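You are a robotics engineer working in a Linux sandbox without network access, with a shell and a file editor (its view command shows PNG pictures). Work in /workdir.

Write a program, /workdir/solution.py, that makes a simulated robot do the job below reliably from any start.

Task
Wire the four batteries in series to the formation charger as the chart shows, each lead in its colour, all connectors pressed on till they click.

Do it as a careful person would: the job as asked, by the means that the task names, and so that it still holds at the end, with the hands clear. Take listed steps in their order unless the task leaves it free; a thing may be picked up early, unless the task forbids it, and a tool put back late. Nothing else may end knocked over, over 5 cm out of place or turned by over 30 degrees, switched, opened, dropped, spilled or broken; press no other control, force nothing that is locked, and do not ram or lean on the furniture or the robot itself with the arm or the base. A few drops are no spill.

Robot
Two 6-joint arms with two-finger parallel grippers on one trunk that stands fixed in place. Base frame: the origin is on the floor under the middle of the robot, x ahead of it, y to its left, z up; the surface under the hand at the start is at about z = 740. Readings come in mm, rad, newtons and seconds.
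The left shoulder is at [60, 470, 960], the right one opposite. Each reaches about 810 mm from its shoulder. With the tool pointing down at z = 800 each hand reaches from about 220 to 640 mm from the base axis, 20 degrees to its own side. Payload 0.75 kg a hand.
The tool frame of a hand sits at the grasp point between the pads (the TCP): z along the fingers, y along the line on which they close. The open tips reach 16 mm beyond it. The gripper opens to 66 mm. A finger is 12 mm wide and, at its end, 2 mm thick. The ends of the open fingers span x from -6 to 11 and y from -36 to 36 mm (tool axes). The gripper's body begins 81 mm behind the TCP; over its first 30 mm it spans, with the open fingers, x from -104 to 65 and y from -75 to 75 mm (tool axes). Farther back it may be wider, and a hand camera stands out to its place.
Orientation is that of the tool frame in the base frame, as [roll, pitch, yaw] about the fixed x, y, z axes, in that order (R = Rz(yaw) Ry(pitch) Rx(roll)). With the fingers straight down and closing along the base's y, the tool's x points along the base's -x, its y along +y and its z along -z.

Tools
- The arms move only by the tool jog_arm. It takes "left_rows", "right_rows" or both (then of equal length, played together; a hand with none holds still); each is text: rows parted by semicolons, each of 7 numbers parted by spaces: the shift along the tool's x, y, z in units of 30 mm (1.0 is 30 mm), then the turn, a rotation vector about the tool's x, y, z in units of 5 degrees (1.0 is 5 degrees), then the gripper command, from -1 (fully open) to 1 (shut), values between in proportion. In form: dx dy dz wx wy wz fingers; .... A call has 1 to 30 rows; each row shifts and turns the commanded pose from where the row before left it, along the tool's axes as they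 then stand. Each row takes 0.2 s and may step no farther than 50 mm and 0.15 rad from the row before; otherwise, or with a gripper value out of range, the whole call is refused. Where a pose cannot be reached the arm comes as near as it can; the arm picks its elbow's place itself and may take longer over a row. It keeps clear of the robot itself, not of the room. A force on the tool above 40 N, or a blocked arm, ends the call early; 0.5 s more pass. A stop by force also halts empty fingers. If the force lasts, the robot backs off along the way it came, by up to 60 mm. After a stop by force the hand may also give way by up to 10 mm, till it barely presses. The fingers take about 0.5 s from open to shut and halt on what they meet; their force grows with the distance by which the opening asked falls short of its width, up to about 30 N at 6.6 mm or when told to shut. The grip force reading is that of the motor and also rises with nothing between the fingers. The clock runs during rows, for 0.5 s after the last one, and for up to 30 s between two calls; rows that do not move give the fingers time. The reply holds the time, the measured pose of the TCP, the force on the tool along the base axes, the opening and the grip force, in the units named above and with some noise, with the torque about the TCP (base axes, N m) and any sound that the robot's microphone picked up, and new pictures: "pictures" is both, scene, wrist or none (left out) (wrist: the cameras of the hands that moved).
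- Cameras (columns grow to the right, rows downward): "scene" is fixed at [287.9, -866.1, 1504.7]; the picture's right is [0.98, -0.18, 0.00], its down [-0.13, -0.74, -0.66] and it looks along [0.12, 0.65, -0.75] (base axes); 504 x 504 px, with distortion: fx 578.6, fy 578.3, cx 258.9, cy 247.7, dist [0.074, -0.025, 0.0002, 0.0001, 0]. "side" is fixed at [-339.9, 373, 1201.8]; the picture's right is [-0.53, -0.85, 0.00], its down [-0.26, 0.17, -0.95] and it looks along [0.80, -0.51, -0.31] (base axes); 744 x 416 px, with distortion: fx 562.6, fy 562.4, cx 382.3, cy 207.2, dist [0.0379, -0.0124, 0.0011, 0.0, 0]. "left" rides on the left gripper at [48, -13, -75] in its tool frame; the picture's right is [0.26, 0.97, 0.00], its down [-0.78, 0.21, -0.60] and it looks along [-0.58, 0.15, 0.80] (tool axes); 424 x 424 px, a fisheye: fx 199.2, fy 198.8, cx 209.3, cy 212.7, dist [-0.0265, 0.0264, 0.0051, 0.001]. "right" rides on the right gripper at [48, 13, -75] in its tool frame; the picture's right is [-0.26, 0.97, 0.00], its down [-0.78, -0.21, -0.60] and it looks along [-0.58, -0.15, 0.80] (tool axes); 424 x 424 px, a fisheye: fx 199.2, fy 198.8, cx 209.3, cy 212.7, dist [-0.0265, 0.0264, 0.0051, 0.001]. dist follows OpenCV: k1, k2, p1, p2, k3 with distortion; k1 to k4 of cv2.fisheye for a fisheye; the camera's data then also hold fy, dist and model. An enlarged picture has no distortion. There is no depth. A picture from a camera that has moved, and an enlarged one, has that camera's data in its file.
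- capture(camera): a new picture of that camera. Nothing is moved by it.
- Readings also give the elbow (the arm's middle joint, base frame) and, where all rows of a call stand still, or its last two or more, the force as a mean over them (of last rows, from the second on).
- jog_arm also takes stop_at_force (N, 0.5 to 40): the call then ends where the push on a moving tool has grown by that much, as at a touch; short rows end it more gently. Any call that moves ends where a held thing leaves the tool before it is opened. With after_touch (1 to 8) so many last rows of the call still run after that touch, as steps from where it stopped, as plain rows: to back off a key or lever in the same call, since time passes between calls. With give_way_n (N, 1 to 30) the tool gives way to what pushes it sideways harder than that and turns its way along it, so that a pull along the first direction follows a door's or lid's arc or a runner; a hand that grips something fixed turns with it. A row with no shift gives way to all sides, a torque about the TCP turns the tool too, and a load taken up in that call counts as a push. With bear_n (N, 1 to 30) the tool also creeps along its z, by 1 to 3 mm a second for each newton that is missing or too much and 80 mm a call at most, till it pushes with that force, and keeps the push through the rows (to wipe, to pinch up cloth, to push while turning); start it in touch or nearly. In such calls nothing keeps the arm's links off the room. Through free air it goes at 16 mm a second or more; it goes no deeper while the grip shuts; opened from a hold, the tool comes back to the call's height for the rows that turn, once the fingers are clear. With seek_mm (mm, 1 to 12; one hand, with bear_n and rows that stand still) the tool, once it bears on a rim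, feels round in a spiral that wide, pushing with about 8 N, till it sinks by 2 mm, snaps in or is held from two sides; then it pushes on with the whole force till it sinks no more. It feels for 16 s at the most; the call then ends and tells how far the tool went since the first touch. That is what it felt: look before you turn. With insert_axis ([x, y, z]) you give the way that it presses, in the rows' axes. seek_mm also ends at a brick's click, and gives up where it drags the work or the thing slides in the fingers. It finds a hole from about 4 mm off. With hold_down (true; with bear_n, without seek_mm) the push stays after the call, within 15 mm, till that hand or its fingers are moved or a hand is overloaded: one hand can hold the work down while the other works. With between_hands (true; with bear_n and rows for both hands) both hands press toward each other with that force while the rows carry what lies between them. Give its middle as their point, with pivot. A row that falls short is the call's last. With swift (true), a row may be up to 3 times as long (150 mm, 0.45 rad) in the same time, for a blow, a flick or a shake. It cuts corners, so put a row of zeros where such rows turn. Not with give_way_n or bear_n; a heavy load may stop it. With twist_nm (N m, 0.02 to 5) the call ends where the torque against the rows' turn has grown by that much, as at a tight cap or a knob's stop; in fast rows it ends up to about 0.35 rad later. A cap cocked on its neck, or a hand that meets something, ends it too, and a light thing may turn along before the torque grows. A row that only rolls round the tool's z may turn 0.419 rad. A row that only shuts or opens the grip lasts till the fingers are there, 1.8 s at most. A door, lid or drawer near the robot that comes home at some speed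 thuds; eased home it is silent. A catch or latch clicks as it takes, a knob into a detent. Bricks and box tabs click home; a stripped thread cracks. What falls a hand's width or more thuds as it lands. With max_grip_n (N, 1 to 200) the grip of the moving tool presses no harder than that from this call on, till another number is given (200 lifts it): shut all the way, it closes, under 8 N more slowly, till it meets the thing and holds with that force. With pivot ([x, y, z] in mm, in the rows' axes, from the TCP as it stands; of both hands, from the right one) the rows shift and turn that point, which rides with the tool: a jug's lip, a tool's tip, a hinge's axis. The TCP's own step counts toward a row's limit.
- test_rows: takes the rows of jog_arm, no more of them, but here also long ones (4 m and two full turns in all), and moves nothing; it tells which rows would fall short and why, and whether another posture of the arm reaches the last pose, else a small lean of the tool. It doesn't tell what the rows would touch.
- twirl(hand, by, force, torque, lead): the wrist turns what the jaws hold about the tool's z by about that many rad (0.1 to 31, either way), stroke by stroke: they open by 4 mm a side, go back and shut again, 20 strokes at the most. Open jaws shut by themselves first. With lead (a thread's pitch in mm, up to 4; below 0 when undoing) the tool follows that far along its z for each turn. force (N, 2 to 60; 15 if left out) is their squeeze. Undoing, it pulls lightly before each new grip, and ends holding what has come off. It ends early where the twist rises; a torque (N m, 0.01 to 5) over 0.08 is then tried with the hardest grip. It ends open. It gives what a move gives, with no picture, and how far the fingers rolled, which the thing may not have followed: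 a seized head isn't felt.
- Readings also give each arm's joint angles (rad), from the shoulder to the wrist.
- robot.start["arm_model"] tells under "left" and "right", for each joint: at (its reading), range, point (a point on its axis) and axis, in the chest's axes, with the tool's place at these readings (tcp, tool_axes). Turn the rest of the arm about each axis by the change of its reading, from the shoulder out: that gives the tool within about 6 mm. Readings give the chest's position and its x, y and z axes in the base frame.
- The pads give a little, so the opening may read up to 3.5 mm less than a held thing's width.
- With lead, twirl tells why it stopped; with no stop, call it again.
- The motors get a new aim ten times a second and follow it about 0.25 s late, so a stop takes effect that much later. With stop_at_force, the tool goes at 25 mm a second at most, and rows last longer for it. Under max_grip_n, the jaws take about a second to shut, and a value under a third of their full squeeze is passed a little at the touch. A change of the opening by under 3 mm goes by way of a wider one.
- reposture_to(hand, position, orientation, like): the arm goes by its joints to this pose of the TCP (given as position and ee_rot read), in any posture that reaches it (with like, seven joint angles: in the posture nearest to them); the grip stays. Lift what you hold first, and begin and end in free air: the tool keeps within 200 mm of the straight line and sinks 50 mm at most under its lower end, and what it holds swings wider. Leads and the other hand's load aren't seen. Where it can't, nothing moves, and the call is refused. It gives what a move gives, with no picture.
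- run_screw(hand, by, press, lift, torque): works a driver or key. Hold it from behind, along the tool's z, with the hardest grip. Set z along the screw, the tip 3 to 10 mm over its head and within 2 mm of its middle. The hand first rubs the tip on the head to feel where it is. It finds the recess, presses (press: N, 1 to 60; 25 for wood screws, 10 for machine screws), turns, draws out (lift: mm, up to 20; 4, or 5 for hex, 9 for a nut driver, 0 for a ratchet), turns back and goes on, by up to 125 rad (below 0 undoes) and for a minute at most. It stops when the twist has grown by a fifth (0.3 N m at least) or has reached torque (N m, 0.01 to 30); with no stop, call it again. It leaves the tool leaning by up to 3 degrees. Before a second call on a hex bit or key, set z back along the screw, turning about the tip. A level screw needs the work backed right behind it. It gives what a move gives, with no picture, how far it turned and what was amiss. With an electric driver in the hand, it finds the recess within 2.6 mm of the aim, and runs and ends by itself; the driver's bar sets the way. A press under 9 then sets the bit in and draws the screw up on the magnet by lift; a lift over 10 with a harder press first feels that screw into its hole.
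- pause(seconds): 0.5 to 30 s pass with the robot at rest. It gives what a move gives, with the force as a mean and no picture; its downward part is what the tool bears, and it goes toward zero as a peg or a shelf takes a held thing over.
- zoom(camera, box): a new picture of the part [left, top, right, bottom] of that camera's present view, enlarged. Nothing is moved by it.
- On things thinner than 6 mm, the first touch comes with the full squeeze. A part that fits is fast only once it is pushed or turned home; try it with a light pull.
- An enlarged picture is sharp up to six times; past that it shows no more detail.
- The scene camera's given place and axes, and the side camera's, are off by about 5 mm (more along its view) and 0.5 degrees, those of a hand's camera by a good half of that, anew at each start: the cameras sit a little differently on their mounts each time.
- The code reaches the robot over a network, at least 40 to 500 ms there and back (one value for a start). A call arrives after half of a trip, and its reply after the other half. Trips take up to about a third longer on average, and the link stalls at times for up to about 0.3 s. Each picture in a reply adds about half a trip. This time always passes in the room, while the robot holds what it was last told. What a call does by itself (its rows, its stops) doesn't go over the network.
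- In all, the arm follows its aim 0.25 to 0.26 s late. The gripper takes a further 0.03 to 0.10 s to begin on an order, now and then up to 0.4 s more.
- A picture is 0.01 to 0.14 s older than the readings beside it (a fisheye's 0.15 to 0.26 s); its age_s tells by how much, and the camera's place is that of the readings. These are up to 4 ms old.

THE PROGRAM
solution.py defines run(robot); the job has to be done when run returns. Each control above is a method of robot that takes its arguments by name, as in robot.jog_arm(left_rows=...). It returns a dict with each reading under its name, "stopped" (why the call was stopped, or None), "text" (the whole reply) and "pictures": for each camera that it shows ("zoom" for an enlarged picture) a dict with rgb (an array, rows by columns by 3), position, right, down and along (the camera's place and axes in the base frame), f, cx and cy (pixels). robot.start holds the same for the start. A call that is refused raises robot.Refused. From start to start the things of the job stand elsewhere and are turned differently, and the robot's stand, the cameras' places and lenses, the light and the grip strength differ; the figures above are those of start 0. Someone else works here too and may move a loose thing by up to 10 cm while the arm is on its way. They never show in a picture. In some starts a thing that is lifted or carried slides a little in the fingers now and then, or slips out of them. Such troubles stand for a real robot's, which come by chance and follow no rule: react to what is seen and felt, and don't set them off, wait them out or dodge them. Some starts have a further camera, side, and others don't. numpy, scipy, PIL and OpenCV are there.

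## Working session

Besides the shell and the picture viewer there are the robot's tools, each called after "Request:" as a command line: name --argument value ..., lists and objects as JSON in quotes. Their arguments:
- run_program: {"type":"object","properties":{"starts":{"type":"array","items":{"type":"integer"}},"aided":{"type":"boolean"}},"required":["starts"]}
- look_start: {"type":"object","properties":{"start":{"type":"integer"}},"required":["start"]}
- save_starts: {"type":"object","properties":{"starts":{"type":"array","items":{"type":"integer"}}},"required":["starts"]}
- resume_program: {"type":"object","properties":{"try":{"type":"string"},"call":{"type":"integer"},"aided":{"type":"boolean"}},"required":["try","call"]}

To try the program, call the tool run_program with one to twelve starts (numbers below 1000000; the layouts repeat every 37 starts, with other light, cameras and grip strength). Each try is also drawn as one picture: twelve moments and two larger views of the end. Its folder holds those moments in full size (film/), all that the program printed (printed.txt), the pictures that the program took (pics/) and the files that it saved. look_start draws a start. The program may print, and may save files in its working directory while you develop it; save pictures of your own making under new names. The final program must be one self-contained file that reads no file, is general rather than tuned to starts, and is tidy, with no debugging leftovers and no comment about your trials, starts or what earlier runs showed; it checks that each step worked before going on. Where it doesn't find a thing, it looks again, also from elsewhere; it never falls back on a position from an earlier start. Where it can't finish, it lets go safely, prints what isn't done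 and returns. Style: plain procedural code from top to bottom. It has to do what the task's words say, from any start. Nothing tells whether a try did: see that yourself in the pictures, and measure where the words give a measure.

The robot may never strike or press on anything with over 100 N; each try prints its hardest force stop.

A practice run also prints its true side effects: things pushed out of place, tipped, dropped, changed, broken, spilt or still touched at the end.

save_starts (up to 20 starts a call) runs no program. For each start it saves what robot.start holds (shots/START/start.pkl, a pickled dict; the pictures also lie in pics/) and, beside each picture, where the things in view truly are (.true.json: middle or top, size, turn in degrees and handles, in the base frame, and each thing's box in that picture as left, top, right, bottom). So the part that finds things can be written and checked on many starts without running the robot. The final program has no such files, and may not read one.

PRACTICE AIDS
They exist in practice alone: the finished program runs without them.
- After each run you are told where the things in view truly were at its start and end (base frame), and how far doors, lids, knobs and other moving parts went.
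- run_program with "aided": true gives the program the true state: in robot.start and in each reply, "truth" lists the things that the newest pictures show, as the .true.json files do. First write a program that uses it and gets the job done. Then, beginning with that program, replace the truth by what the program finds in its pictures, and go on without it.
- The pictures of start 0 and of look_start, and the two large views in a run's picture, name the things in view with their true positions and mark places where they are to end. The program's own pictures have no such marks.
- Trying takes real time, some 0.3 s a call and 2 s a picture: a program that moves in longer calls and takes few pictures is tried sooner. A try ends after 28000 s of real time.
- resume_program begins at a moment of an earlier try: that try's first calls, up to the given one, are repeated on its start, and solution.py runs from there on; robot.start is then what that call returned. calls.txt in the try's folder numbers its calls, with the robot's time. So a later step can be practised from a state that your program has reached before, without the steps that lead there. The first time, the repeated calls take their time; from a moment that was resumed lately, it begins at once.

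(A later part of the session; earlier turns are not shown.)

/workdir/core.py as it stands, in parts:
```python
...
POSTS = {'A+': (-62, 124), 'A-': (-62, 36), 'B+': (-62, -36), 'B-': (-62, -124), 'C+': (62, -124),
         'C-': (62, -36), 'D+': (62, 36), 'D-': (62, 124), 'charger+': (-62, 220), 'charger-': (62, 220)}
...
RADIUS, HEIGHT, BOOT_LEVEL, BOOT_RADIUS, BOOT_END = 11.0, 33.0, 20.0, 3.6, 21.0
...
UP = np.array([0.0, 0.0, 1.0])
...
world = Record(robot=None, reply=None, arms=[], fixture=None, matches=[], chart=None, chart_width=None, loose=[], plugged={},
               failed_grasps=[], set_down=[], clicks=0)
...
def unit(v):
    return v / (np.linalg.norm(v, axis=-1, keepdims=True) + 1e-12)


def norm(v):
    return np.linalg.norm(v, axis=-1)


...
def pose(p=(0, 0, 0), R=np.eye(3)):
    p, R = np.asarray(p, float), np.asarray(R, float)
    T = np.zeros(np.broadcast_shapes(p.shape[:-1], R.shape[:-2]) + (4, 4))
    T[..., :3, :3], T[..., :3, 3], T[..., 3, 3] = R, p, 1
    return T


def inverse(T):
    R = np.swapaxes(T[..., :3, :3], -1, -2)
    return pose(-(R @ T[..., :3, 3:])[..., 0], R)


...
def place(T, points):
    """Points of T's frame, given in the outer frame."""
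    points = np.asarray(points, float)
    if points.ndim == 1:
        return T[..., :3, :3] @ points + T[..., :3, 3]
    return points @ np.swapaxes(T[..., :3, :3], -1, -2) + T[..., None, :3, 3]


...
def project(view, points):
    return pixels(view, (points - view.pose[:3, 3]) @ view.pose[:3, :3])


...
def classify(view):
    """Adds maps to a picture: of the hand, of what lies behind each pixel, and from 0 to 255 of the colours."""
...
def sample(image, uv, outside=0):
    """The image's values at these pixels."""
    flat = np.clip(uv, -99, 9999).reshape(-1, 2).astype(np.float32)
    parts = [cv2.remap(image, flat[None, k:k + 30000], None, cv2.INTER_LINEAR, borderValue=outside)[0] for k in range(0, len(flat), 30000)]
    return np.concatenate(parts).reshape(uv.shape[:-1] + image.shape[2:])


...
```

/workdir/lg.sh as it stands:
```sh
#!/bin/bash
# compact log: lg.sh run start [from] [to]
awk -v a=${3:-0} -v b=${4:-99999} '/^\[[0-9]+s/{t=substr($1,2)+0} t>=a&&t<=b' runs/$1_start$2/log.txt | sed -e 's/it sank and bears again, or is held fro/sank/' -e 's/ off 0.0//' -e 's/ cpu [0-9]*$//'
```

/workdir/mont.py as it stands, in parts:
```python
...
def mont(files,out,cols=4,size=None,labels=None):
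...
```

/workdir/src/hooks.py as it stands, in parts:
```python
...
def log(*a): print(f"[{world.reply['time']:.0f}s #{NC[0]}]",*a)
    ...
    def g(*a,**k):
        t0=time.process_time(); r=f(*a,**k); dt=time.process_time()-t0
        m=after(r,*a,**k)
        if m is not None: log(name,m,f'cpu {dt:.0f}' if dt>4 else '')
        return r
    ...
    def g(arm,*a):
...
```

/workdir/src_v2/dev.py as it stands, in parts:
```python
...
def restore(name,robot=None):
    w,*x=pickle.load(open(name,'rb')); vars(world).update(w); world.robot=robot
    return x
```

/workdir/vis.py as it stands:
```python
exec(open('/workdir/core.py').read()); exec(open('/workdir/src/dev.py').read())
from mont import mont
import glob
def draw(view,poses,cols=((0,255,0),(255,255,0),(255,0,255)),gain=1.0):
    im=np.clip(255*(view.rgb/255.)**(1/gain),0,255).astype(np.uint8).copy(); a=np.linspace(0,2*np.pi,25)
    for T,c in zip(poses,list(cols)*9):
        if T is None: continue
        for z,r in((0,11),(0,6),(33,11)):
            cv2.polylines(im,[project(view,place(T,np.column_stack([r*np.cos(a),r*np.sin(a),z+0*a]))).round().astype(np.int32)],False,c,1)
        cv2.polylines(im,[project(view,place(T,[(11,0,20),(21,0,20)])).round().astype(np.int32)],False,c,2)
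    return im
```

```bash
cd /workdir; ls runs/022_start8 | head -80 | tr '\n' ' '; ls runs/022_start8/film runs/022_start8/pics | head -40 | tr '\n' ' '; ./lg.sh 022 8 1000 1115 | cut -c1-420; ./lg.sh 022 3 1780 1840 | cut -c1-420
```

```text
0070_find_black.pkl 0076_exam.pkl 0080_last.pkl 0107_find_black.pkl 0113_exam.pkl 0117_last.pkl 0135_hand.pkl 0154_find_black.pkl 0160_exam.pkl 0164_last.pkl 0184_hand.pkl 0211_find_black.pkl 0217_exam.pkl 0221_last.pkl 0269_find_black.pkl 0275_exam.pkl 0279_last.pkl 0310_find_black.pkl 0316_exam.pkl 0321_last.pkl 0364_find_black.pkl 0370_exam.pkl 0374_last.pkl 0417_find_blue.pkl 0417_find_red.pkl 0423_exam.pkl 0427_last.pkl 0468_find_blue.pkl 0468_find_red.pkl 0474_exam.pkl 0478_last.pkl 0554_find_red.pkl 0586_find_red.pkl 0618_find_red.pkl 0650_find_red.pkl 0683_find_red.pkl 0715_find_red.pkl 0747_find_red.pkl 0758_find_red.pkl 0764_exam.pkl 0768_last.pkl 0793_find_red.pkl 0799_exam.pkl 0803_last.pkl 0826_find_red.pkl 0832_exam.pkl 0836_last.pkl calls.txt film film.png log.txt pics printed.txt solution.py runs/022_start8/film: 00_0s.png 01_43s.png 02_103s.png 03_154s.png 04_269s.png 05_398s.png 06_619s.png 07_869s.png 08_1088s.png 09_1278s.png 10_1584s.png 11_1797s.png  runs/022_start8/pics: 000_left.json 000_left.png 000_right.json 000_right.png 000_scene.json 000_scene.png 000_side.json 000_side.png 007_right.json 007_right.png 010_right.json 010_right.png 013_right.json 013_right.png 015_right.json 015_right.png 018_right.json 018_right.png 022_right.json 022_right.png 024_right.json 024_right.png 027_right.json 027_right.png 029_right.json [1009s #468] observe blue
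      blu (89.2,409.4,751.6) tilt 94 top@16 boot@-75/-18 flaw 0.13 -> (array([ 62., 220.]), 99.0, True)
      red (-160.9,324.8,756.1) tilt 1 top@-28 boot@-74/-1 flaw 0.13 -> (array([ 52., 355.]), 99.0, True)
      red (51.9,355.3,755.6) tilt 2 top@-158 boot@17/2 flaw 0.27 -> (array([-161.,  325.]), 99.0, True)
[1009s #468] rate_options 1.81+0.00 left [ 89. 409.] D- lean -63 s 30.2 around 68  
[1027s #474] examine True (88.9,409.6,752.0) tilt 88 top@16 boot@-73/-22 flaw 0.03 margin 39 | true [ 89. 410. 751.] err [-0.1 -0.4  1. ] tilt 90 yaw -75.0 
[1027s #474] rate_options 1.38+0.00 left [ 89. 410.] D- lean -51 s 8.0 around 60  
[1036s #478] last_look [-0.1  0.1 -0.4] 
[1043s #482] grip 0 -> 21.2 
[1044s #483] pick lean -51 s 7.4 around 60 q [-0.    1.03  0.95  0.28  1.78  0.2 ] 
[1063s #489] lower_on_post D- OK q [ 0.94  0.55  1.66 -1.2   0.84  1.89] (62.9,125.6,880.6) tilt 1 top@-163 boot@-53/0 | true [ 64. 125. 880.] err [-1.1  0.6  0.6] tilt 1 yaw -53.0
      (-0.6,-0.1,854.9)(-0.7,0.6,850.4)(-0.0,0.7,848.5) END [ -0.6  -0.1 836. ]   sank[' [-3.9, 2.4, -8.1]']
[1069s #494] bear_down D- FAILED (-0.8,0.1,836.1|3)(-0.6,0.1,835.4|9)(-0.4,0.0,835.0|12)(-0.4,-0.0,834.8|16)(-0.6,-0.1,835.2)
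[1091s #509] !! jog_arm stopped in row 3 (left hand): the force on the tool passed its limit at 40 N (the readings are from after the stop); the commanded pose is now the measured one None
[1093s #510] bear_down D- FAILED (-5.5,-1.7,866.0|7)(-6.4,-1.2,866.0|10)(-6.3,-1.1,865.3|18)(-6.4,-1.0,865.3|19)(-7.1,-0.4,865.8|26)(-5.8,-1.8,868.5)
[1095s #511] press_top D- FAILED (1.2,-0.6,900.6|-1)(-0.1,-0.2,882.5)(-1.0,0.3,875.6)(-0.9,0.3,875.0)(1.2,-1.3,878.4)(0.1,0.1,878.0)(0.3,-1.2,867.1)(0.2,-1.0,867.3|7)(-0.7,-0.5,867.3|10)(-0.6,-0.4,866.6|18)(-0.7,-0.2,866.6|19)(-1.4,0.3,867.1|26)(-0.1,-1.1,869.8)(0.8,-2.0,922.1)
[1110s #522] bear_down D- FAILED (-5.9,-1.0,865.8|6)(-5.6,-0.9,865.2|13)(-5.6,-1.0,865.1|18)(-5.5,-0.9,864.9|23)(-6.5,-0.4,864.8|23)(-6.0,-0.3,864.2|30)(-5.2,-1.4,866.2)
[1111s #523] press_top D- FAILED (2.4,-0.7,903.6|2)(-0.3,0.8,882.5)(-0.4,0.1,876.5)(0.7,-1.2,866.8)(-0.2,-1.0,867.2|6)(0.1,-0.9,866.5|13)(0.2,-1.0,866.4|18)(0.3,-0.9,866.2|23)(-0.8,-0.3,866.1|23)(-0.3,-0.2,865.5|30)(0.5,-1.4,867.6)(-0.1,-0.7,909.3)
[1785s #719] lower_on_post D- OK q [ 0.91  0.63  1.58 -1.47  0.91  2.05] (66.6,126.8,882.2) tilt 1 top@-169 boot@106/-0 | true [ 67. 127. 880.] err [-0.4 -0.2  2.2] tilt 2 yaw 105.0
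      (-0.2,-1.2,854.9)(-2.8,0.3,848.9)(-0.1,-1.1,847.7) END [  5.7  -1.  836.3]   sank[' [1.0, 1.9, -8.4]']
[1792s #724] bear_down D- FAILED (3.7,-0.5,836.7|3)(3.6,-0.6,836.6|7)(2.9,-0.7,835.9|12)(2.9,-0.7,834.9|14)(3.1,-0.5,835.6)
[1818s #741] bear_down D- FAILED (-20.3,-18.8,852.8|11)(-21.9,-19.3,852.8|12)(-23.2,-20.9,851.1|24)(-23.4,-22.2,850.8|31)(-23.9,-22.6,850.8|34)(-24.0,-22.8,850.7|37)(-22.5,-23.7,852.3)
[1819s #742] press_top D- FAILED (3.2,0.7,897.5|-1)(-2.5,-2.3,882.9)(-0.4,0.1,877.7)(0.6,2.7,878.3)(1.1,-1.2,878.4)(-0.4,0.9,878.5)(-1.5,-3.0,867.9)(-1.4,-4.4,867.6|11)(-2.9,-4.8,867.5|12)(-4.1,-6.5,865.7|24)(-4.4,-7.8,865.5|31)(-4.9,-8.1,865.4|34)(-5.0,-8.3,865.3|37)(-3.6,-9.2,867.0)(-2.2,-10.6,907.9)
[1836s #754] bear_down D- FAILED (-17.5,-14.1,854.5|12)(-19.2,-13.4,854.9|11)(-18.4,-14.1,853.7|20)(-19.8,-12.7,853.8|18)(-19.2,-13.0,852.6|26)(-19.8,-12.2,852.1|28)(-19.1,-9.8,854.3)
[1838s #755] press_top D- FAILED (0.4,1.6,898.0|1)(0.6,0.4,883.3)(0.3,-0.4,879.7)(-0.1,0.2,876.5)(1.6,-0.2,869.4)(1.3,0.2,869.5|12)(-0.4,1.1,869.7|11)(0.6,0.2,868.5|20)(-0.9,1.7,868.6|18)(-0.2,1.4,867.3|26)(-0.9,2.2,866.9|28)(-0.2,4.6,869.1)(-0.5,4.8,911.1)
```

View /workdir/runs/022_start8/film.png

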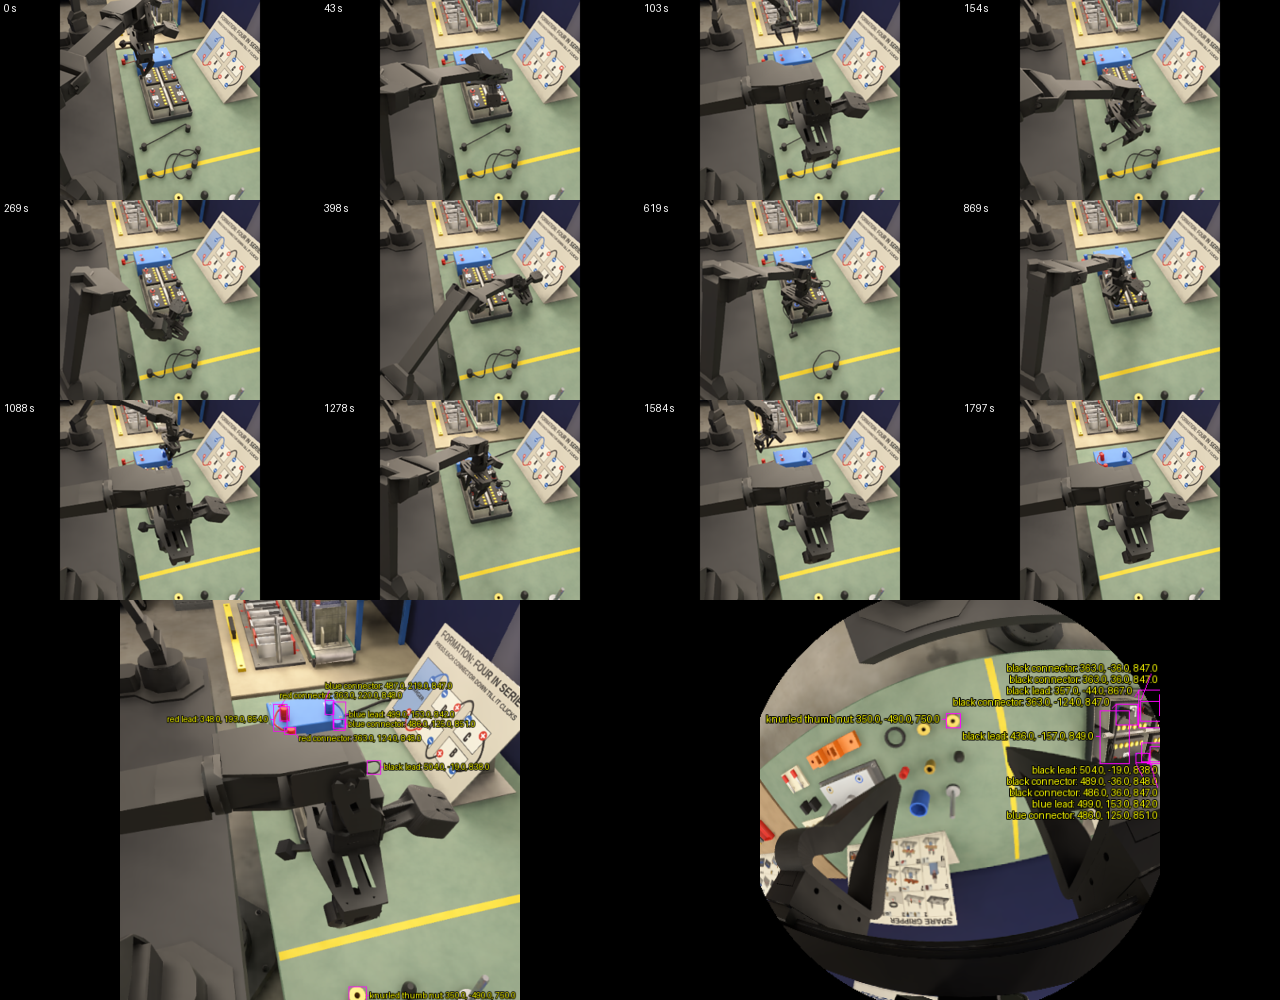

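```bash
cd /workdir; cat mont.py; cat > q1.py <<'E'
exec(open('vis.py').read())
ims=[]
for s,post in((8,'D-'),(3,'D-'),(2,'D-'),(1,'A-')):
    fs=sorted(glob.glob(f'runs/022_start{s}/*_find_*.pkl'))
    n0={8:523,3:755,2:820,1:334}[s]
    f=[f for f in fs if int(f.split('/')[-1][:4])>n0][0]
    V,t=restore(f)
    p=place(world.fixture,(*POSTS[post],848))
    V=sorted(V,key=lambda v:norm(v.pose[:3,3]-p)+300*(norm(project(v,p)-212)>130))[:4]
    for v in V:
        u=project(v,p); r=int(45*200/norm(v.pose[:3,3]-p))
        c=cv2.getRectSubPix(v.rgb,(2*r,2*r),tuple(map(float,u)))
        ims.append(cv2.resize(c,(300,300),interpolation=cv2.INTER_CUBIC))
    print(s,[x for x in t if norm(np.array(x['centre'])-p)<20])
cv2.imwrite('view/q1.png',np.vstack([np.hstack(ims[k:k+4]) for k in range(0,16,4)])[...,::-1])
E
python3 q1.py
```

```text
import sys
from PIL import Image, ImageDraw
def mont(files,out,cols=4,size=None,labels=None):
    ims=[Image.open(f).convert('RGB') if isinstance(f,str) else Image.fromarray(f) for f in files]
    if size: ims=[im.resize((size,int(size*im.height/im.width)),Image.LANCZOS) for im in ims]
    w=max(i.width for i in ims); h=max(i.height for i in ims)
    rows=(len(ims)+cols-1)//cols
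    M=Image.new('RGB',(w*min(cols,len(ims)),h*rows))
    for k,im in enumerate(ims):
        d=ImageDraw.Draw(im)
        lab=labels[k] if labels else (files[k].split('/')[-1] if isinstance(files[k],str) else str(k))
        d.rectangle([0,0,6*len(lab)+4,12],fill=(0,0,0)); d.text((2,0),lab,fill=(255,255,0))
        M.paste(im,((k%cols)*w,(k//cols)*h))
    M.save(out)
if __name__=='__main__':
    mont(sys.argv[4:],sys.argv[1],int(sys.argv[2]),int(sys.argv[3]) or None)
8 [{'name': 'blue connector', 'centre': [486.0, 125.0, 851.0], 'size': [22.0, 22.0, 33.0], 'yaw': -50.0, 'tilt': 5, 'foot_top_z': [833.0, 868.0]}]
3 [{'name': 'blue connector', 'centre': [537.0, 123.0, 851.0], 'size': [22.0, 22.0, 33.0], 'yaw': 107.0, 'tilt': 4, 'foot_top_z': [834.0, 868.0]}]
2 [{'name': 'blue connector', 'centre': [487.0, -25.0, 850.0], 'size': [22.0, 22.0, 33.0], 'yaw': 146.0, 'tilt': 4, 'foot_top_z': [832.0, 868.0]}]
1 [{'name': 'black connector', 'centre': [412.0, 38.0, 849.0], 'size': [22.0, 22.0, 33.0], 'yaw': 107.0, 'tilt': 10, 'foot_top_z': [831.0, 868.0]}]
```

View /workdir/view/q1.png

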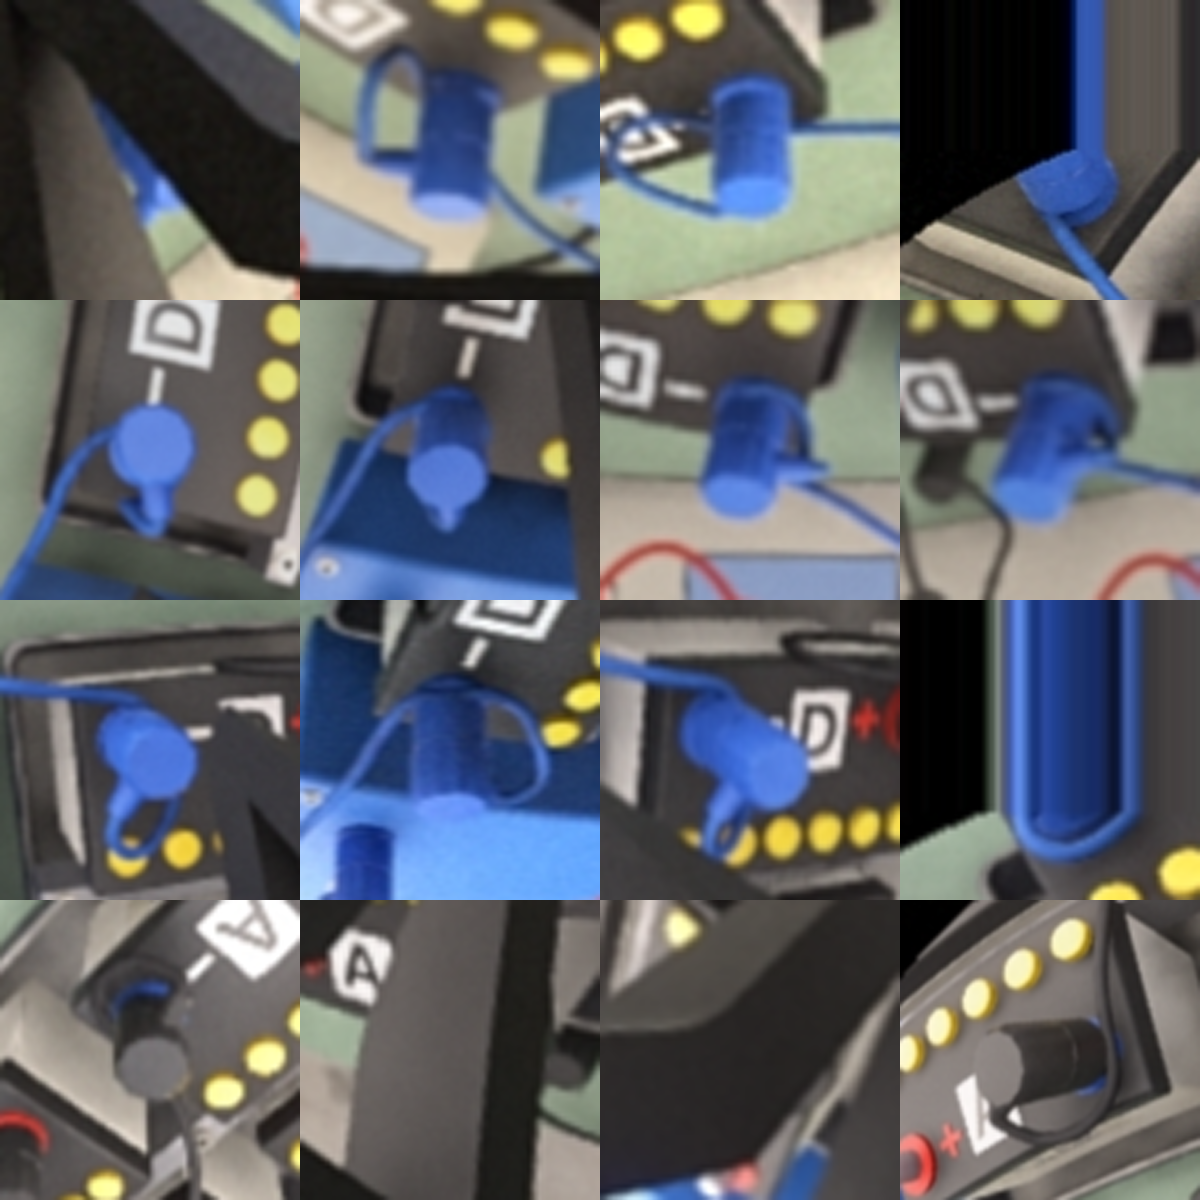

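```bash
cd /workdir; ./lg.sh 022 2 480 880 | grep -v '^      (\|^      red\|^      blu' | cut -c1-170; sed -n '285,302p' runs/022_start2/calls.txt | cut -c1-220; python3 - <<'E'
import pickle,glob,json,numpy as np
E
cat fixes.json | head -c 1500
```

```text
[501s #231] examine True (-44.7,-255.2,751.5) tilt 85 top@32 boot@-49/-62 flaw 0.25 margin 2 | true [ -45. -257.  751.] err [0.3 1.8 0.5] tilt 90 yaw -63.0 
[501s #231] rate_options 2.06+0.00 right [ -45. -255.] A- lean -57 s 30.2 around 45  
[512s #235] last_look [-0.1 -0.1  0.2] 
[524s #244] pick FAILED 
[540s #256] observe black
      bla (6.6,-232.0,754.2) tilt 1 top@1 boot@-131/1 flaw 0.21 -> (array([-145., -370.]), 25.9, True)
      bla (-45.6,-253.4,752.6) tilt 95 top@31 boot@-64/-41 flaw 0.46 -> (array([-62., -36.]), 25.9, False)
      bla (-144.7,-369.6,751.9) tilt 94 top@-73 boot@-163/6 flaw 0.65 -> (array([   7., -232.]), 25.9, True)
[540s #256] rate_options 2.36+0.00 right [ -46. -253.] A- lean 57 s 8.0 around -120  
[558s #262] examine True (-44.5,-255.2,751.3) tilt 86 top@32 boot@-50/-62 flaw 0.25 margin 2 | true [ -45. -257.  751.] err [0.5 1.8 0.3] tilt 90 yaw -62.0 
[558s #262] rate_options 2.37+0.00 right [ -44. -255.] A- lean -63 s 11.0 around 30  
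[569s #266] last_look gone 
[574s #269] pick FAILED 
[591s #281] observe black
      bla (6.7,-231.5,754.5) tilt 1 top@15 boot@-125/1 flaw 0.21 -> (array([-143., -372.]), 27.6, True)
      bla (-142.9,-372.3,755.8) tilt 0 top@-123 boot@98/0 flaw 0.26 -> (array([   7., -231.]), 27.6, True)
      bla (-48.7,-263.6,750.1) tilt 90 top@-154 boot@116/-8 flaw 0.27 -> (array([-62., -36.]), 27.6, False)
[591s #281] rate_options 3.20+0.00 right [ -49. -264.] A- lean 57 s 5.5 around -105  
[611s #287] examine True (-49.1,-261.0,752.5) tilt 87 top@31 boot@-54/-52 flaw 0.25 margin 6 | true [ -49. -263.  751.] err [-0.1  2.   1.5] tilt 90 yaw 120.0 
[611s #287] rate_options 2.34+0.00 right [ -49. -261.] A- lean 44 s 11.0 around -135  
[620s #291] last_look [ 0.   0.4 -0.1] 
[634s #298] grip 0 -> 24.2 
[639s #301] pick FAILED 
[653s #313] observe black
      bla (4.6,-230.6,753.8) tilt 0 top@79 boot@-122/0 flaw 0.21 -> (array([-142., -372.]), 23.7, True)
      bla (-142.3,-371.6,755.9) tilt 4 top@24 boot@-167/4 flaw 0.22 -> (array([   5., -231.]), 23.7, True)
      bla (-60.5,-262.3,750.9) tilt 90 top@-148 boot@-58/-50 flaw 0.34 -> (array([-62., -36.]), 23.7, True)
[653s #313] rate_options 2.65+0.00 right [ -60. -262.] A- lean 57 s 11.0 around 135  
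[672s #319] examine True (-60.2,-262.7,751.9) tilt 88 top@31 boot@-57/-51 flaw 0.30 margin 2 | true [ -59. -265.  751.] err [-1.2  2.3  0.9] tilt 90 yaw 122.0 
[672s #319] rate_options 2.28+0.00 right [ -60. -263.] A- lean -57 s 8.0 around 45  
[684s #323] last_look [-0.8 -1.2  0.4] 
[698s #330] grip 0 -> 24.6 
[702s #333] pick FAILED 
[719s #345] observe black
      bla (4.3,-228.5,754.9) tilt 1 top@-4 boot@-122/0 flaw 0.22 -> (array([-141., -367.]), 23.8, True)
      bla (-141.4,-367.4,755.9) tilt 1 top@62 boot@-166/0 flaw 0.23 -> (array([   4., -229.]), 23.8, True)
      bla (-75.9,-269.6,745.2) tilt 12 top@151 boot@-172/-10 flaw 0.46 -> (array([-62., -36.]), 23.8, True)
[719s #345] rate_options 0.72+0.00 right [ -76. -270.] A- lean 12 s 30.2 around 120  
[737s #351] examine True (-69.7,-267.4,749.9) tilt 90 top@-146 boot@125/66 flaw 0.24 margin 11 | true [ -70. -268.  751.] err [ 0.3  0.6 -1.1] tilt 90 yaw 123.0 
[737s #351] rate_options 3.28+0.00 right [ -70. -267.] A- lean 57 s 30.2 around -30  
[751s #356] last_look [-0.4 -0.6  0.1] 
[764s #363] grip 0 -> 2.3 
[769s #366] pick FAILED 
[789s #378] observe black
      bla (-143.8,-366.4,750.8) tilt 12 top@-9 boot@-167/11 flaw 0.28 -> (array([   7., -230.]), 15.3, True)
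      bla (-31.3,-254.0,752.1) tilt 92 top@-158 boot@-67/-29 flaw 0.52 -> (array([-62., -36.]), 15.3, True)
      bla (7.0,-230.2,756.9) tilt 65 top@51 boot@4/-56 flaw 0.66 -> (array([-144., -366.]), 15.3, True)
[789s #378] rate_options 2.89+0.00 right [ -31. -254.] A- lean 70 s 30.2 around 105  
[815s #384] examine True (-28.7,-258.8,749.0) tilt 90 top@-140 boot@130/28 flaw 0.23 margin 40 | true [ -29. -259.  751.] err [ 0.3  0.2 -2. ] tilt 90 yaw 128.0 
[815s #384] rate_options 3.13+0.00 right [ -29. -259.] A- lean -80 s 30.2 around 112  
[824s #388] last_look [ 0.3 -0.7  0.5] 
[836s #397] pick FAILED 
[849s #409] observe black
      bla (-140.6,-366.9,755.3) tilt 3 top@10 boot@-165/3 flaw 0.23 -> (array([   8., -231.]), 15.9, True)
      bla (-28.4,-257.5,750.6) tilt 90 top@-138 boot@132/37 flaw 0.41 -> (array([-62., -36.]), 15.9, True)
      bla (7.5,-231.0,755.7) tilt 69 top@58 boot@6/-59 flaw 0.77 -> (array([-141., -367.]), 15.9, True)
[849s #409] rate_options 2.75+0.00 right [ -28. -257.] A- lean 63 s 30.2 around -60  
[873s #415] examine True (-28.5,-258.1,749.3) tilt 91 top@-144 boot@127/51 flaw 0.23 margin 34 | true [ -29. -259.  751.] err [ 0.5  0.9 -1.7] tilt 90 yaw 127.0 
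[873s #415] rate_options 3.44+0.00 right [ -28. -258.] A- lean 57 s 30.2 around -38  
285 607.7 s zoom
286 611.4 s jog_arm
287 611.5 s zoom
288 617.1 s jog_arm
289 618.6 s jog_arm
290 620.2 s jog_arm
291 620.3 s zoom
292 621.7 s jog_arm
293 623.4 s jog_arm
294 624.4 s jog_arm
295 625.4 s jog_arm
296 626.5 s jog_arm
297 627.5 s jog_arm
298 634.0 s jog_arm
299 635.6 s jog_arm
300 637.7 s jog_arm
301 638.9 s jog_arm
302 642.4 s jog_arm
{"0": [425, -150], "1": [475, 0], "2": [425, -150], "3": [475, 0], "4": [525, -50], "5": [525, -100], "6": [425, 0], "7": [475, -100], "8": [425, 0], "9": [425, -200], "10": [475, -100], "11": [525, -100], "12": [525, -100], "13": [525, -100], "14": [475, -100], "15": [425, -200], "16": [425, 0], "17": [475, -200], "18": [425, -100], "19": [425, -200], "20": [425, -100], "21": [475, -100], "22": [475, -150], "23": [475, -100], "24": [475, -150], "25": [425, -100], "26": [475, 0], "27": [525, 0], "28": [475, -100], "29": [475, -100], "30": [475, 0], "31": [425, -100], "32": [425, -150], "33": [525, -150], "34": [475, -50], "35": [475, -50], "36": [525, -100]}
```

```bash
cd /workdir; cat > q2.py <<'E'
exec(open('vis.py').read())
ims=[];labs=[]
for f in ['5/0268','5/0286','5/0498','5/0623','3/0342','3/0469','2/0275','0/0719']:
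    s,n=f.split('/')
    fs=sorted(glob.glob(f'runs/022_start{s}/*_exam.pkl'),key=lambda g:abs(int(g.split('/')[-1][:4])-int(n)))
    V,col,mid,t=restore(fs[0])
    for v in V[:3]:
        u=project(v,mid); r=int(28*v.focal[0]/norm(v.pose[:3,3]-mid))
        c=cv2.getRectSubPix(v.rgb,(2*r,2*r),tuple(map(float,u)))
        c=(255*(c/255.)**0.7).astype(np.uint8)
        ims.append(cv2.resize(c,(220,220),interpolation=cv2.INTER_CUBIC)); labs.append(f)
mont(ims,'view/q2.png',6,labels=labs)
E
python3 q2.py
```

```text
(no output)
```

View /workdir/view/q2.png

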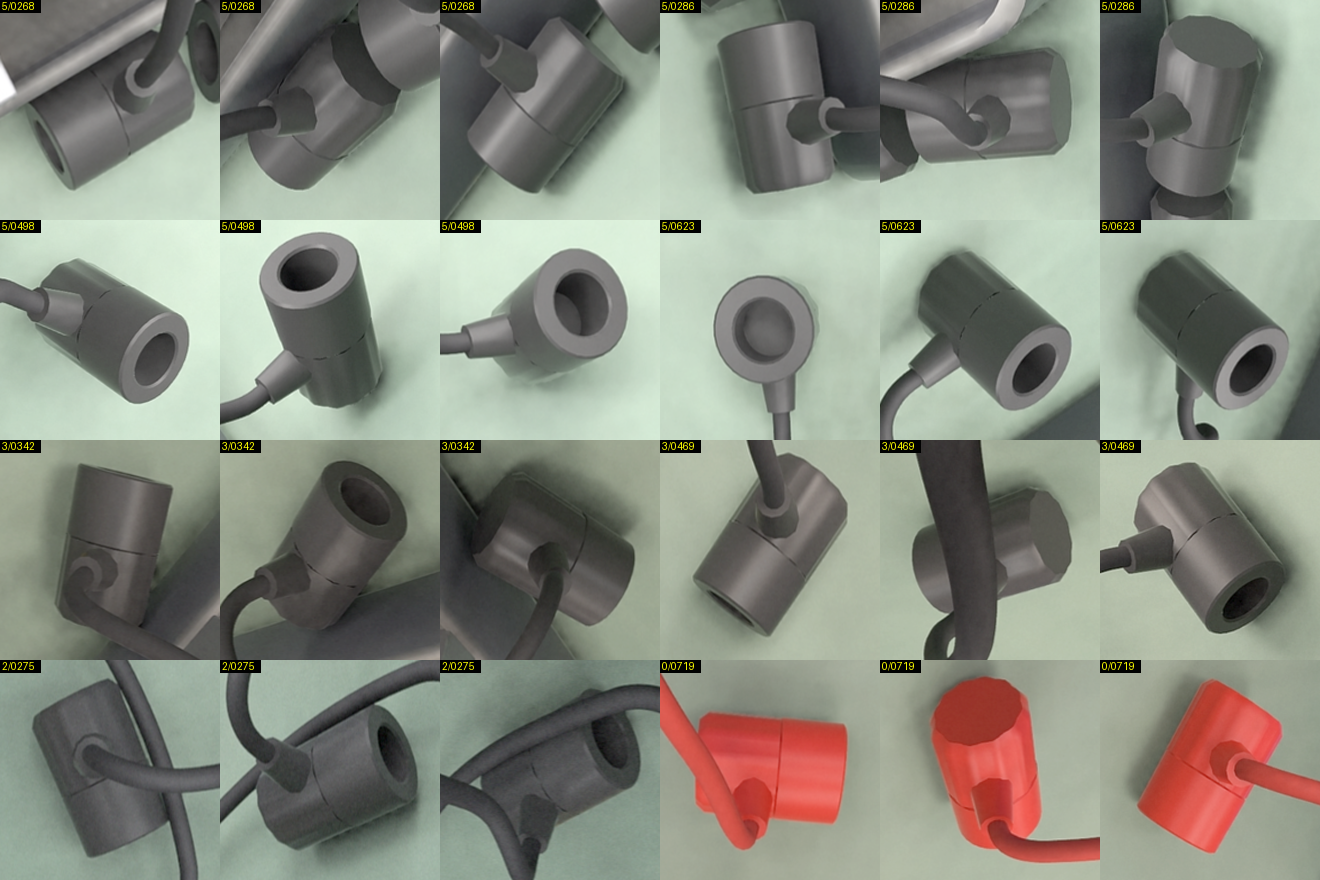

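```bash
cd /workdir; ls runs/022_start*/*_exam.pkl | wc -l; ls runs/02[01]_start*/*_exam.pkl 2>/dev/null | wc -l; ls runs/01*_start*/*_exam.pkl 2>/dev/null | wc -l; python3 - <<'E'
import pickle
exec(open('vis.py').read())
V,col,mid,t=restore(sorted(glob.glob('runs/022_start5/*_exam.pkl'))[3])
print(t, V[0].rgb.shape, V[0].focal)
E
```

```text
152
38
4
[{'name': 'red connector', 'centre': [602.0, 212.0, 756.0], 'size': [22.0, 22.0, 33.0], 'yaw': 54.0, 'tilt': 0, 'foot_top_z': [740.0, 773.0]}, {'name': 'red connector', 'centre': [606.0, 6.0, 756.0], 'size': [22.0, 22.0, 33.0], 'yaw': 121.0, 'tilt': 0, 'foot_top_z': [740.0, 773.0]}, {'name': 'black connector', 'centre': [536.0, -137.0, 848.0], 'size': [22.0, 22.0, 33.0], 'yaw': -99.0, 'tilt': 6, 'foot_top_z': [830.0, 866.0]}, {'name': 'black connector', 'centre': [549.0, -275.0, 751.0], 'size': [22.0, 22.0, 33.0], 'yaw': 76.0, 'tilt': 90, 'foot_top_z': [739.0, 763.0]}, {'name': 'black connector', 'centre': [345.0, -439.0, 756.0], 'size': [22.0, 22.0, 33.0], 'yaw': -92.0, 'tilt': 0, 'foot_top_z': [740.0, 773.0]}, {'name': 'black connector', 'centre': [491.0, -526.0, 756.0], 'size': [22.0, 22.0, 33.0], 'yaw': -109.0, 'tilt': 0, 'foot_top_z': [740.0, 773.0]}, {'name': 'black connector', 'centre': [508.0, -271.0, 751.0], 'size': [22.0, 22.0, 33.0], 'yaw': 90.0, 'tilt': 90, 'foot_top_z': [738.0, 764.0]}, {'name': 'black connector', 'centre': [621.0, -229.0, 759.0], 'size': [22.0, 22.0, 33.0], 'yaw': -168.0, 'tilt': 148, 'foot_top_z': [739.0, 779.0]}, {'name': 'blue connector', 'centre': [334.0, 271.0, 756.0], 'size': [22.0, 22.0, 33.0], 'yaw': 48.0, 'tilt': 0, 'foot_top_z': [740.0, 773.0]}] (424, 424, 3) [628.1 628.1]
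```

```bash
cd /workdir; cp -r src src_v3; cat > q3.py <<'E'
exec(open('vis.py').read())
def brightness(view, points):
    return np.log(sample(view.rgb, project(view, points)).sum(-1) + 15.0)
rows=[]
for f in sorted(glob.glob('runs/022_start*/*_exam.pkl'))[::2]:
    V,col,mid,t=restore(f)
    for v in V: classify(v)
    c=min(world.loose,key=lambda c:norm(c.middle-mid)); T=c.pose
    o=np.append(np.round((world.fixture[:2,3]-(25,0))/50)*50+(25,0),0)
    tt=min(t,key=lambda x:norm(x['centre']-o-place(inverse(world.fixture),mid)))
    out=[]
    a=np.radians(np.arange(0,360,20)); ring=np.column_stack([np.cos(a),np.sin(a),0*a])
    for level,sg in((0,-1),(HEIGHT,1)):
        s=''
        for v in V:
            facing=sg*T[:3,2]@unit(v.pose[:3,3]-place(T,(0,0,level)))
            if facing>0.1:
                inner=brightness(v,place(T,np.vstack([2*ring,4.5*ring])+level*UP)); rim=brightness(v,place(T,8.6*ring+level*UP))
                s+=f" {facing:.2f}:{np.median(abs(inner-np.median(rim))):.2f}/{np.median(abs(rim-np.median(rim))):.2f}"
        out.append(s)
    print(f[9:-9],col[:3],tt['tilt'],f"est {np.degrees(np.arccos(T[2,2])):.0f} m{c.margin:.0f}",'MOUTH',out[0],'TOP',out[1])
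E
python3 q3.py
```

```text
start0/0075 bla 0 est 1 m64 MOUTH  TOP  0.99:0.03/0.03 0.68:0.01/0.01 0.59:0.02/0.05
start0/0160 bla 90 est 91 m29 MOUTH  0.57:0.62/0.05 0.33:0.77/0.03 TOP 
start0/0240 bla 0 est 1 m63 MOUTH  TOP  0.99:0.03/0.04 0.53:0.02/0.08 0.61:0.02/0.04
start0/0336 bla 0 est 0 m77 MOUTH  TOP  1.00:0.02/0.02 0.57:0.02/0.01 0.60:0.01/0.02
start0/0445 blu 0 est 1 m7 MOUTH  TOP  0.88:0.02/0.05 0.87:0.03/0.05 0.94:0.02/0.04
start0/0553 red 83 est 84 m4 MOUTH  0.28:0.20/0.01 TOP  0.15:0.01/0.04
start0/0630 red 90 est 91 m68 MOUTH  0.35:0.18/0.01 TOP  0.24:0.02/0.05
start0/0719 red 90 est 91 m18 MOUTH  TOP  0.65:0.01/0.01
start1/0080 bla 0 est 2 m60 MOUTH  TOP  1.00:0.04/0.03 0.70:0.01/0.02 0.63:0.03/0.05
start1/0178 bla 90 est 90 m31 MOUTH  TOP  0.53:0.03/0.07
start1/0279 bla 90 est 90 m31 MOUTH  TOP  0.18:0.01/0.10 0.19:0.05/0.11
start1/0475 bla 9 est 89 m0 MOUTH  TOP  0.58:0.18/0.22
start1/0610 bla 90 est 91 m4 MOUTH  0.13:0.14/0.35 TOP  0.13:0.48/0.07
start1/0707 bla 90 est 90 m41 MOUTH  TOP  0.28:0.67/0.70
start1/0805 bla 90 est 17 m0 MOUTH  TOP  0.94:0.15/0.19 0.58:0.08/0.18 0.72:0.17/0.20
start1/0907 bla 90 est 87 m60 MOUTH  TOP  0.69:0.02/0.06
start1/1000 blu 0 est 3 m64 MOUTH  TOP  0.98:0.01/0.01 0.71:0.01/0.03 0.80:0.01/0.02
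start1/1326 red 90 est 92 m55 MOUTH  0.72:0.31/0.10 TOP 
start1/1404 red 69 est 70 m85 MOUTH  TOP  0.25:0.03/0.06
start1/1473 red 53 est 53 m11 MOUTH  TOP  0.50:0.01/0.01 0.48:0.01/0.02 0.30:0.01/0.01
start1/1528 red 53 est 51 m40 MOUTH  TOP  0.62:0.01/0.01 0.52:0.01/0.03 0.56:0.01/0.02
start10/0076 bla 0 est 1 m84 MOUTH  TOP  1.00:0.02/0.03 0.67:0.02/0.02 0.60:0.02/0.04
start10/0167 bla 0 est 0 m16 MOUTH  TOP  0.96:0.02/0.04 0.52:0.03/0.09 0.79:0.02/0.03
start10/0266 bla 0 est 0 m41 MOUTH  TOP  1.00:0.04/0.07 0.51:0.45/0.49 0.70:0.03/0.08
start10/0355 blu 0 est 1 m51 MOUTH  TOP  1.00:0.00/0.01 0.71:0.01/0.02 0.61:0.00/0.01
start10/0433 red 0 est 1 m6 MOUTH  TOP  0.97:0.00/0.02 0.74:0.01/0.02 0.65:0.05/0.08
start2/0075 bla 0 est 1 m60 MOUTH  TOP  0.96:0.02/0.04 0.63:0.04/0.06 0.76:0.02/0.05
start2/0186 bla 0 est 2 m12 MOUTH  TOP  0.97:0.02/0.02 0.66:0.02/0.04 0.67:0.01/0.03
start2/0262 bla 90 est 86 m2 MOUTH  TOP  0.44:0.85/0.37 0.57:0.45/0.11
start2/0319 bla 90 est 88 m2 MOUTH  TOP  0.54:0.66/0.15 0.68:1.23/0.38
start2/0384 bla 90 est 90 m40 MOUTH  0.30:0.76/0.08 0.57:0.47/0.10 TOP 
start2/0473 bla 0 est 1 m81 MOUTH  TOP  1.00:0.02/0.04 0.60:0.02/0.03 0.60:0.01/0.05
start2/0581 blu 0 est 0 m67 MOUTH  TOP  1.00:0.00/0.01 0.69:0.00/0.01 0.60:0.01/0.01
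start2/0654 blu 90 est 91 m12 MOUTH  0.30:0.07/0.02 TOP  0.38:0.42/0.15
start2/0726 blu 103 est 105 m28 MOUTH  0.65:0.58/0.01 TOP 
start2/1019 red 90 est 79 m3 MOUTH  0.41:0.06/0.08 TOP  0.74:0.50/0.37
start3/0076 bla 0 est 2 m41 MOUTH  TOP  1.00:0.02/0.05 0.68:0.01/0.01 0.62:0.02/0.04
start3/0134 bla 0 est 92 m6 MOUTH  0.20:0.43/0.41 TOP  0.47:0.10/0.11
start3/0186 bla 1 est 3 m8 MOUTH  TOP  0.95:0.11/0.12 0.56:0.08/0.08 0.85:0.17/0.20
start3/0297 bla 90 est 91 m64 MOUTH  0.65:0.75/0.04 TOP  0.23:0.04/0.08
start3/0433 bla 90 est 92 m30 MOUTH  0.67:0.77/0.05 TOP 
start3/0556 bla 90 est 90 m25 MOUTH  0.54:0.70/0.11 TOP  0.13:0.09/0.29
start3/0592 bla 90 est 90 m6 MOUTH  0.53:0.73/0.09 TOP  0.17:0.01/0.05
start3/0628 bla 90 est 90 m5 MOUTH  0.54:0.73/0.14 TOP  0.17:0.01/0.04
start3/0664 blu 0 est 1 m60 MOUTH  TOP  1.00:0.00/0.01 0.70:0.00/0.01 0.59:0.01/0.00
start3/0995 red 0 est 1 m55 MOUTH  TOP  0.97:0.01/0.01 0.56:0.02/0.03 0.84:0.01/0.01
start5/0099 bla 0 est 1 m31 MOUTH  TOP  0.99:0.02/0.04 0.68:0.01/0.01 0.61:0.02/0.03
start5/0192 bla 162 est 16 m1 MOUTH  TOP  0.92:0.84/0.01 0.96:1.03/0.02 0.46:0.58/0.01
start5/0286 bla 90 est 87 m1 MOUTH  0.19:0.01/0.02 0.43:0.02/0.04 TOP 
start5/0322 bla 90 est 89 m1 MOUTH  0.61:0.21/0.32 TOP 
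start5/0358 bla 90 est 91 m0 MOUTH  TOP  0.46:0.02/0.02 0.13:0.01/0.02
start5/0429 bla 90 est 90 m1 MOUTH  0.32:0.15/0.31 TOP  0.19:0.01/0.01
start5/0498 bla 148 est 26 m35 MOUTH  TOP  0.65:0.79/0.04 0.64:1.59/0.03 0.91:0.92/0.11
start5/0623 bla 180 est 178 m87 MOUTH  0.99:0.41/0.05 0.53:1.37/0.02 0.55:1.86/0.04 TOP 
start5/0700 bla 133 est 45 m56 MOUTH  TOP  0.70:0.69/0.01 0.11:0.17/0.18 0.81:0.72/0.03
start5/0820 blu 0 est 0 m47 MOUTH  TOP  1.00:0.01/0.01 0.71:0.01/0.01 0.59:0.00/0.01
start5/0891 blu 138 est 37 m55 MOUTH  TOP  0.71:0.39/0.01
start5/0990 blu 127 est 129 m89 MOUTH  0.45:0.37/0.01 TOP 
start5/1022 blu 127 est 130 m90 MOUTH  0.45:0.37/0.01 TOP 
start5/1054 blu 127 est 129 m89 MOUTH  0.44:0.36/0.01 TOP 
start5/1109 red 0 est 1 m69 MOUTH  TOP  0.84:0.03/0.02 0.57:0.01/0.03 0.95:0.01/0.03
start5/1175 red 90 est 97 m0 MOUTH  0.52:0.01/0.01 0.52:0.05/0.05 0.52:0.01/0.03 TOP 
start5/1227 red 90 est 97 m0 MOUTH  0.51:0.01/0.02 0.51:0.05/0.05 0.52:0.04/0.05 TOP 
start5/1279 red 90 est 97 m0 MOUTH  0.51:0.01/0.01 0.51:0.03/0.04 0.51:0.02/0.04 TOP 
start8/0076 bla 0 est 1 m52 MOUTH  TOP  0.99:0.02/0.04 0.67:0.02/0.04 0.61:0.05/0.11
start8/0160 bla 90 est 92 m2 MOUTH  TOP  0.15:0.01/0.06 0.63:0.02/0.03
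start8/0275 bla 90 est 91 m6 MOUTH  0.67:0.72/0.03 TOP  0.42:0.04/0.06
start8/0370 bla 4 est 4 m82 MOUTH  TOP  0.97:0.03/0.04 0.59:0.02/0.03 0.84:0.02/0.03
start8/0474 blu 90 est 88 m39 MOUTH  TOP  0.61:0.02/0.06
start8/0799 red 87 est 84 m60 MOUTH  TOP  0.57:0.06/0.16
start9/0091 bla 0 est 1 m32 MOUTH  TOP  1.00:0.02/0.03 0.66:0.01/0.01 0.61:0.01/0.02
start9/0173 bla 90 est 92 m76 MOUTH  0.34:0.43/0.01 TOP 
start9/0263 bla 90 est 91 m60 MOUTH  TOP  0.40:0.02/0.03 0.67:0.02/0.04
start9/0352 bla 90 est 92 m51 MOUTH  0.47:0.51/0.03 TOP  0.41:0.03/0.06
start9/0477 blu 90 est 89 m52 MOUTH  TOP  0.65:0.01/0.02
start9/0670 red 0 est 1 m71 MOUTH  TOP  1.00:0.02/0.03 0.58:0.03/0.06 0.63:0.01/0.03
```

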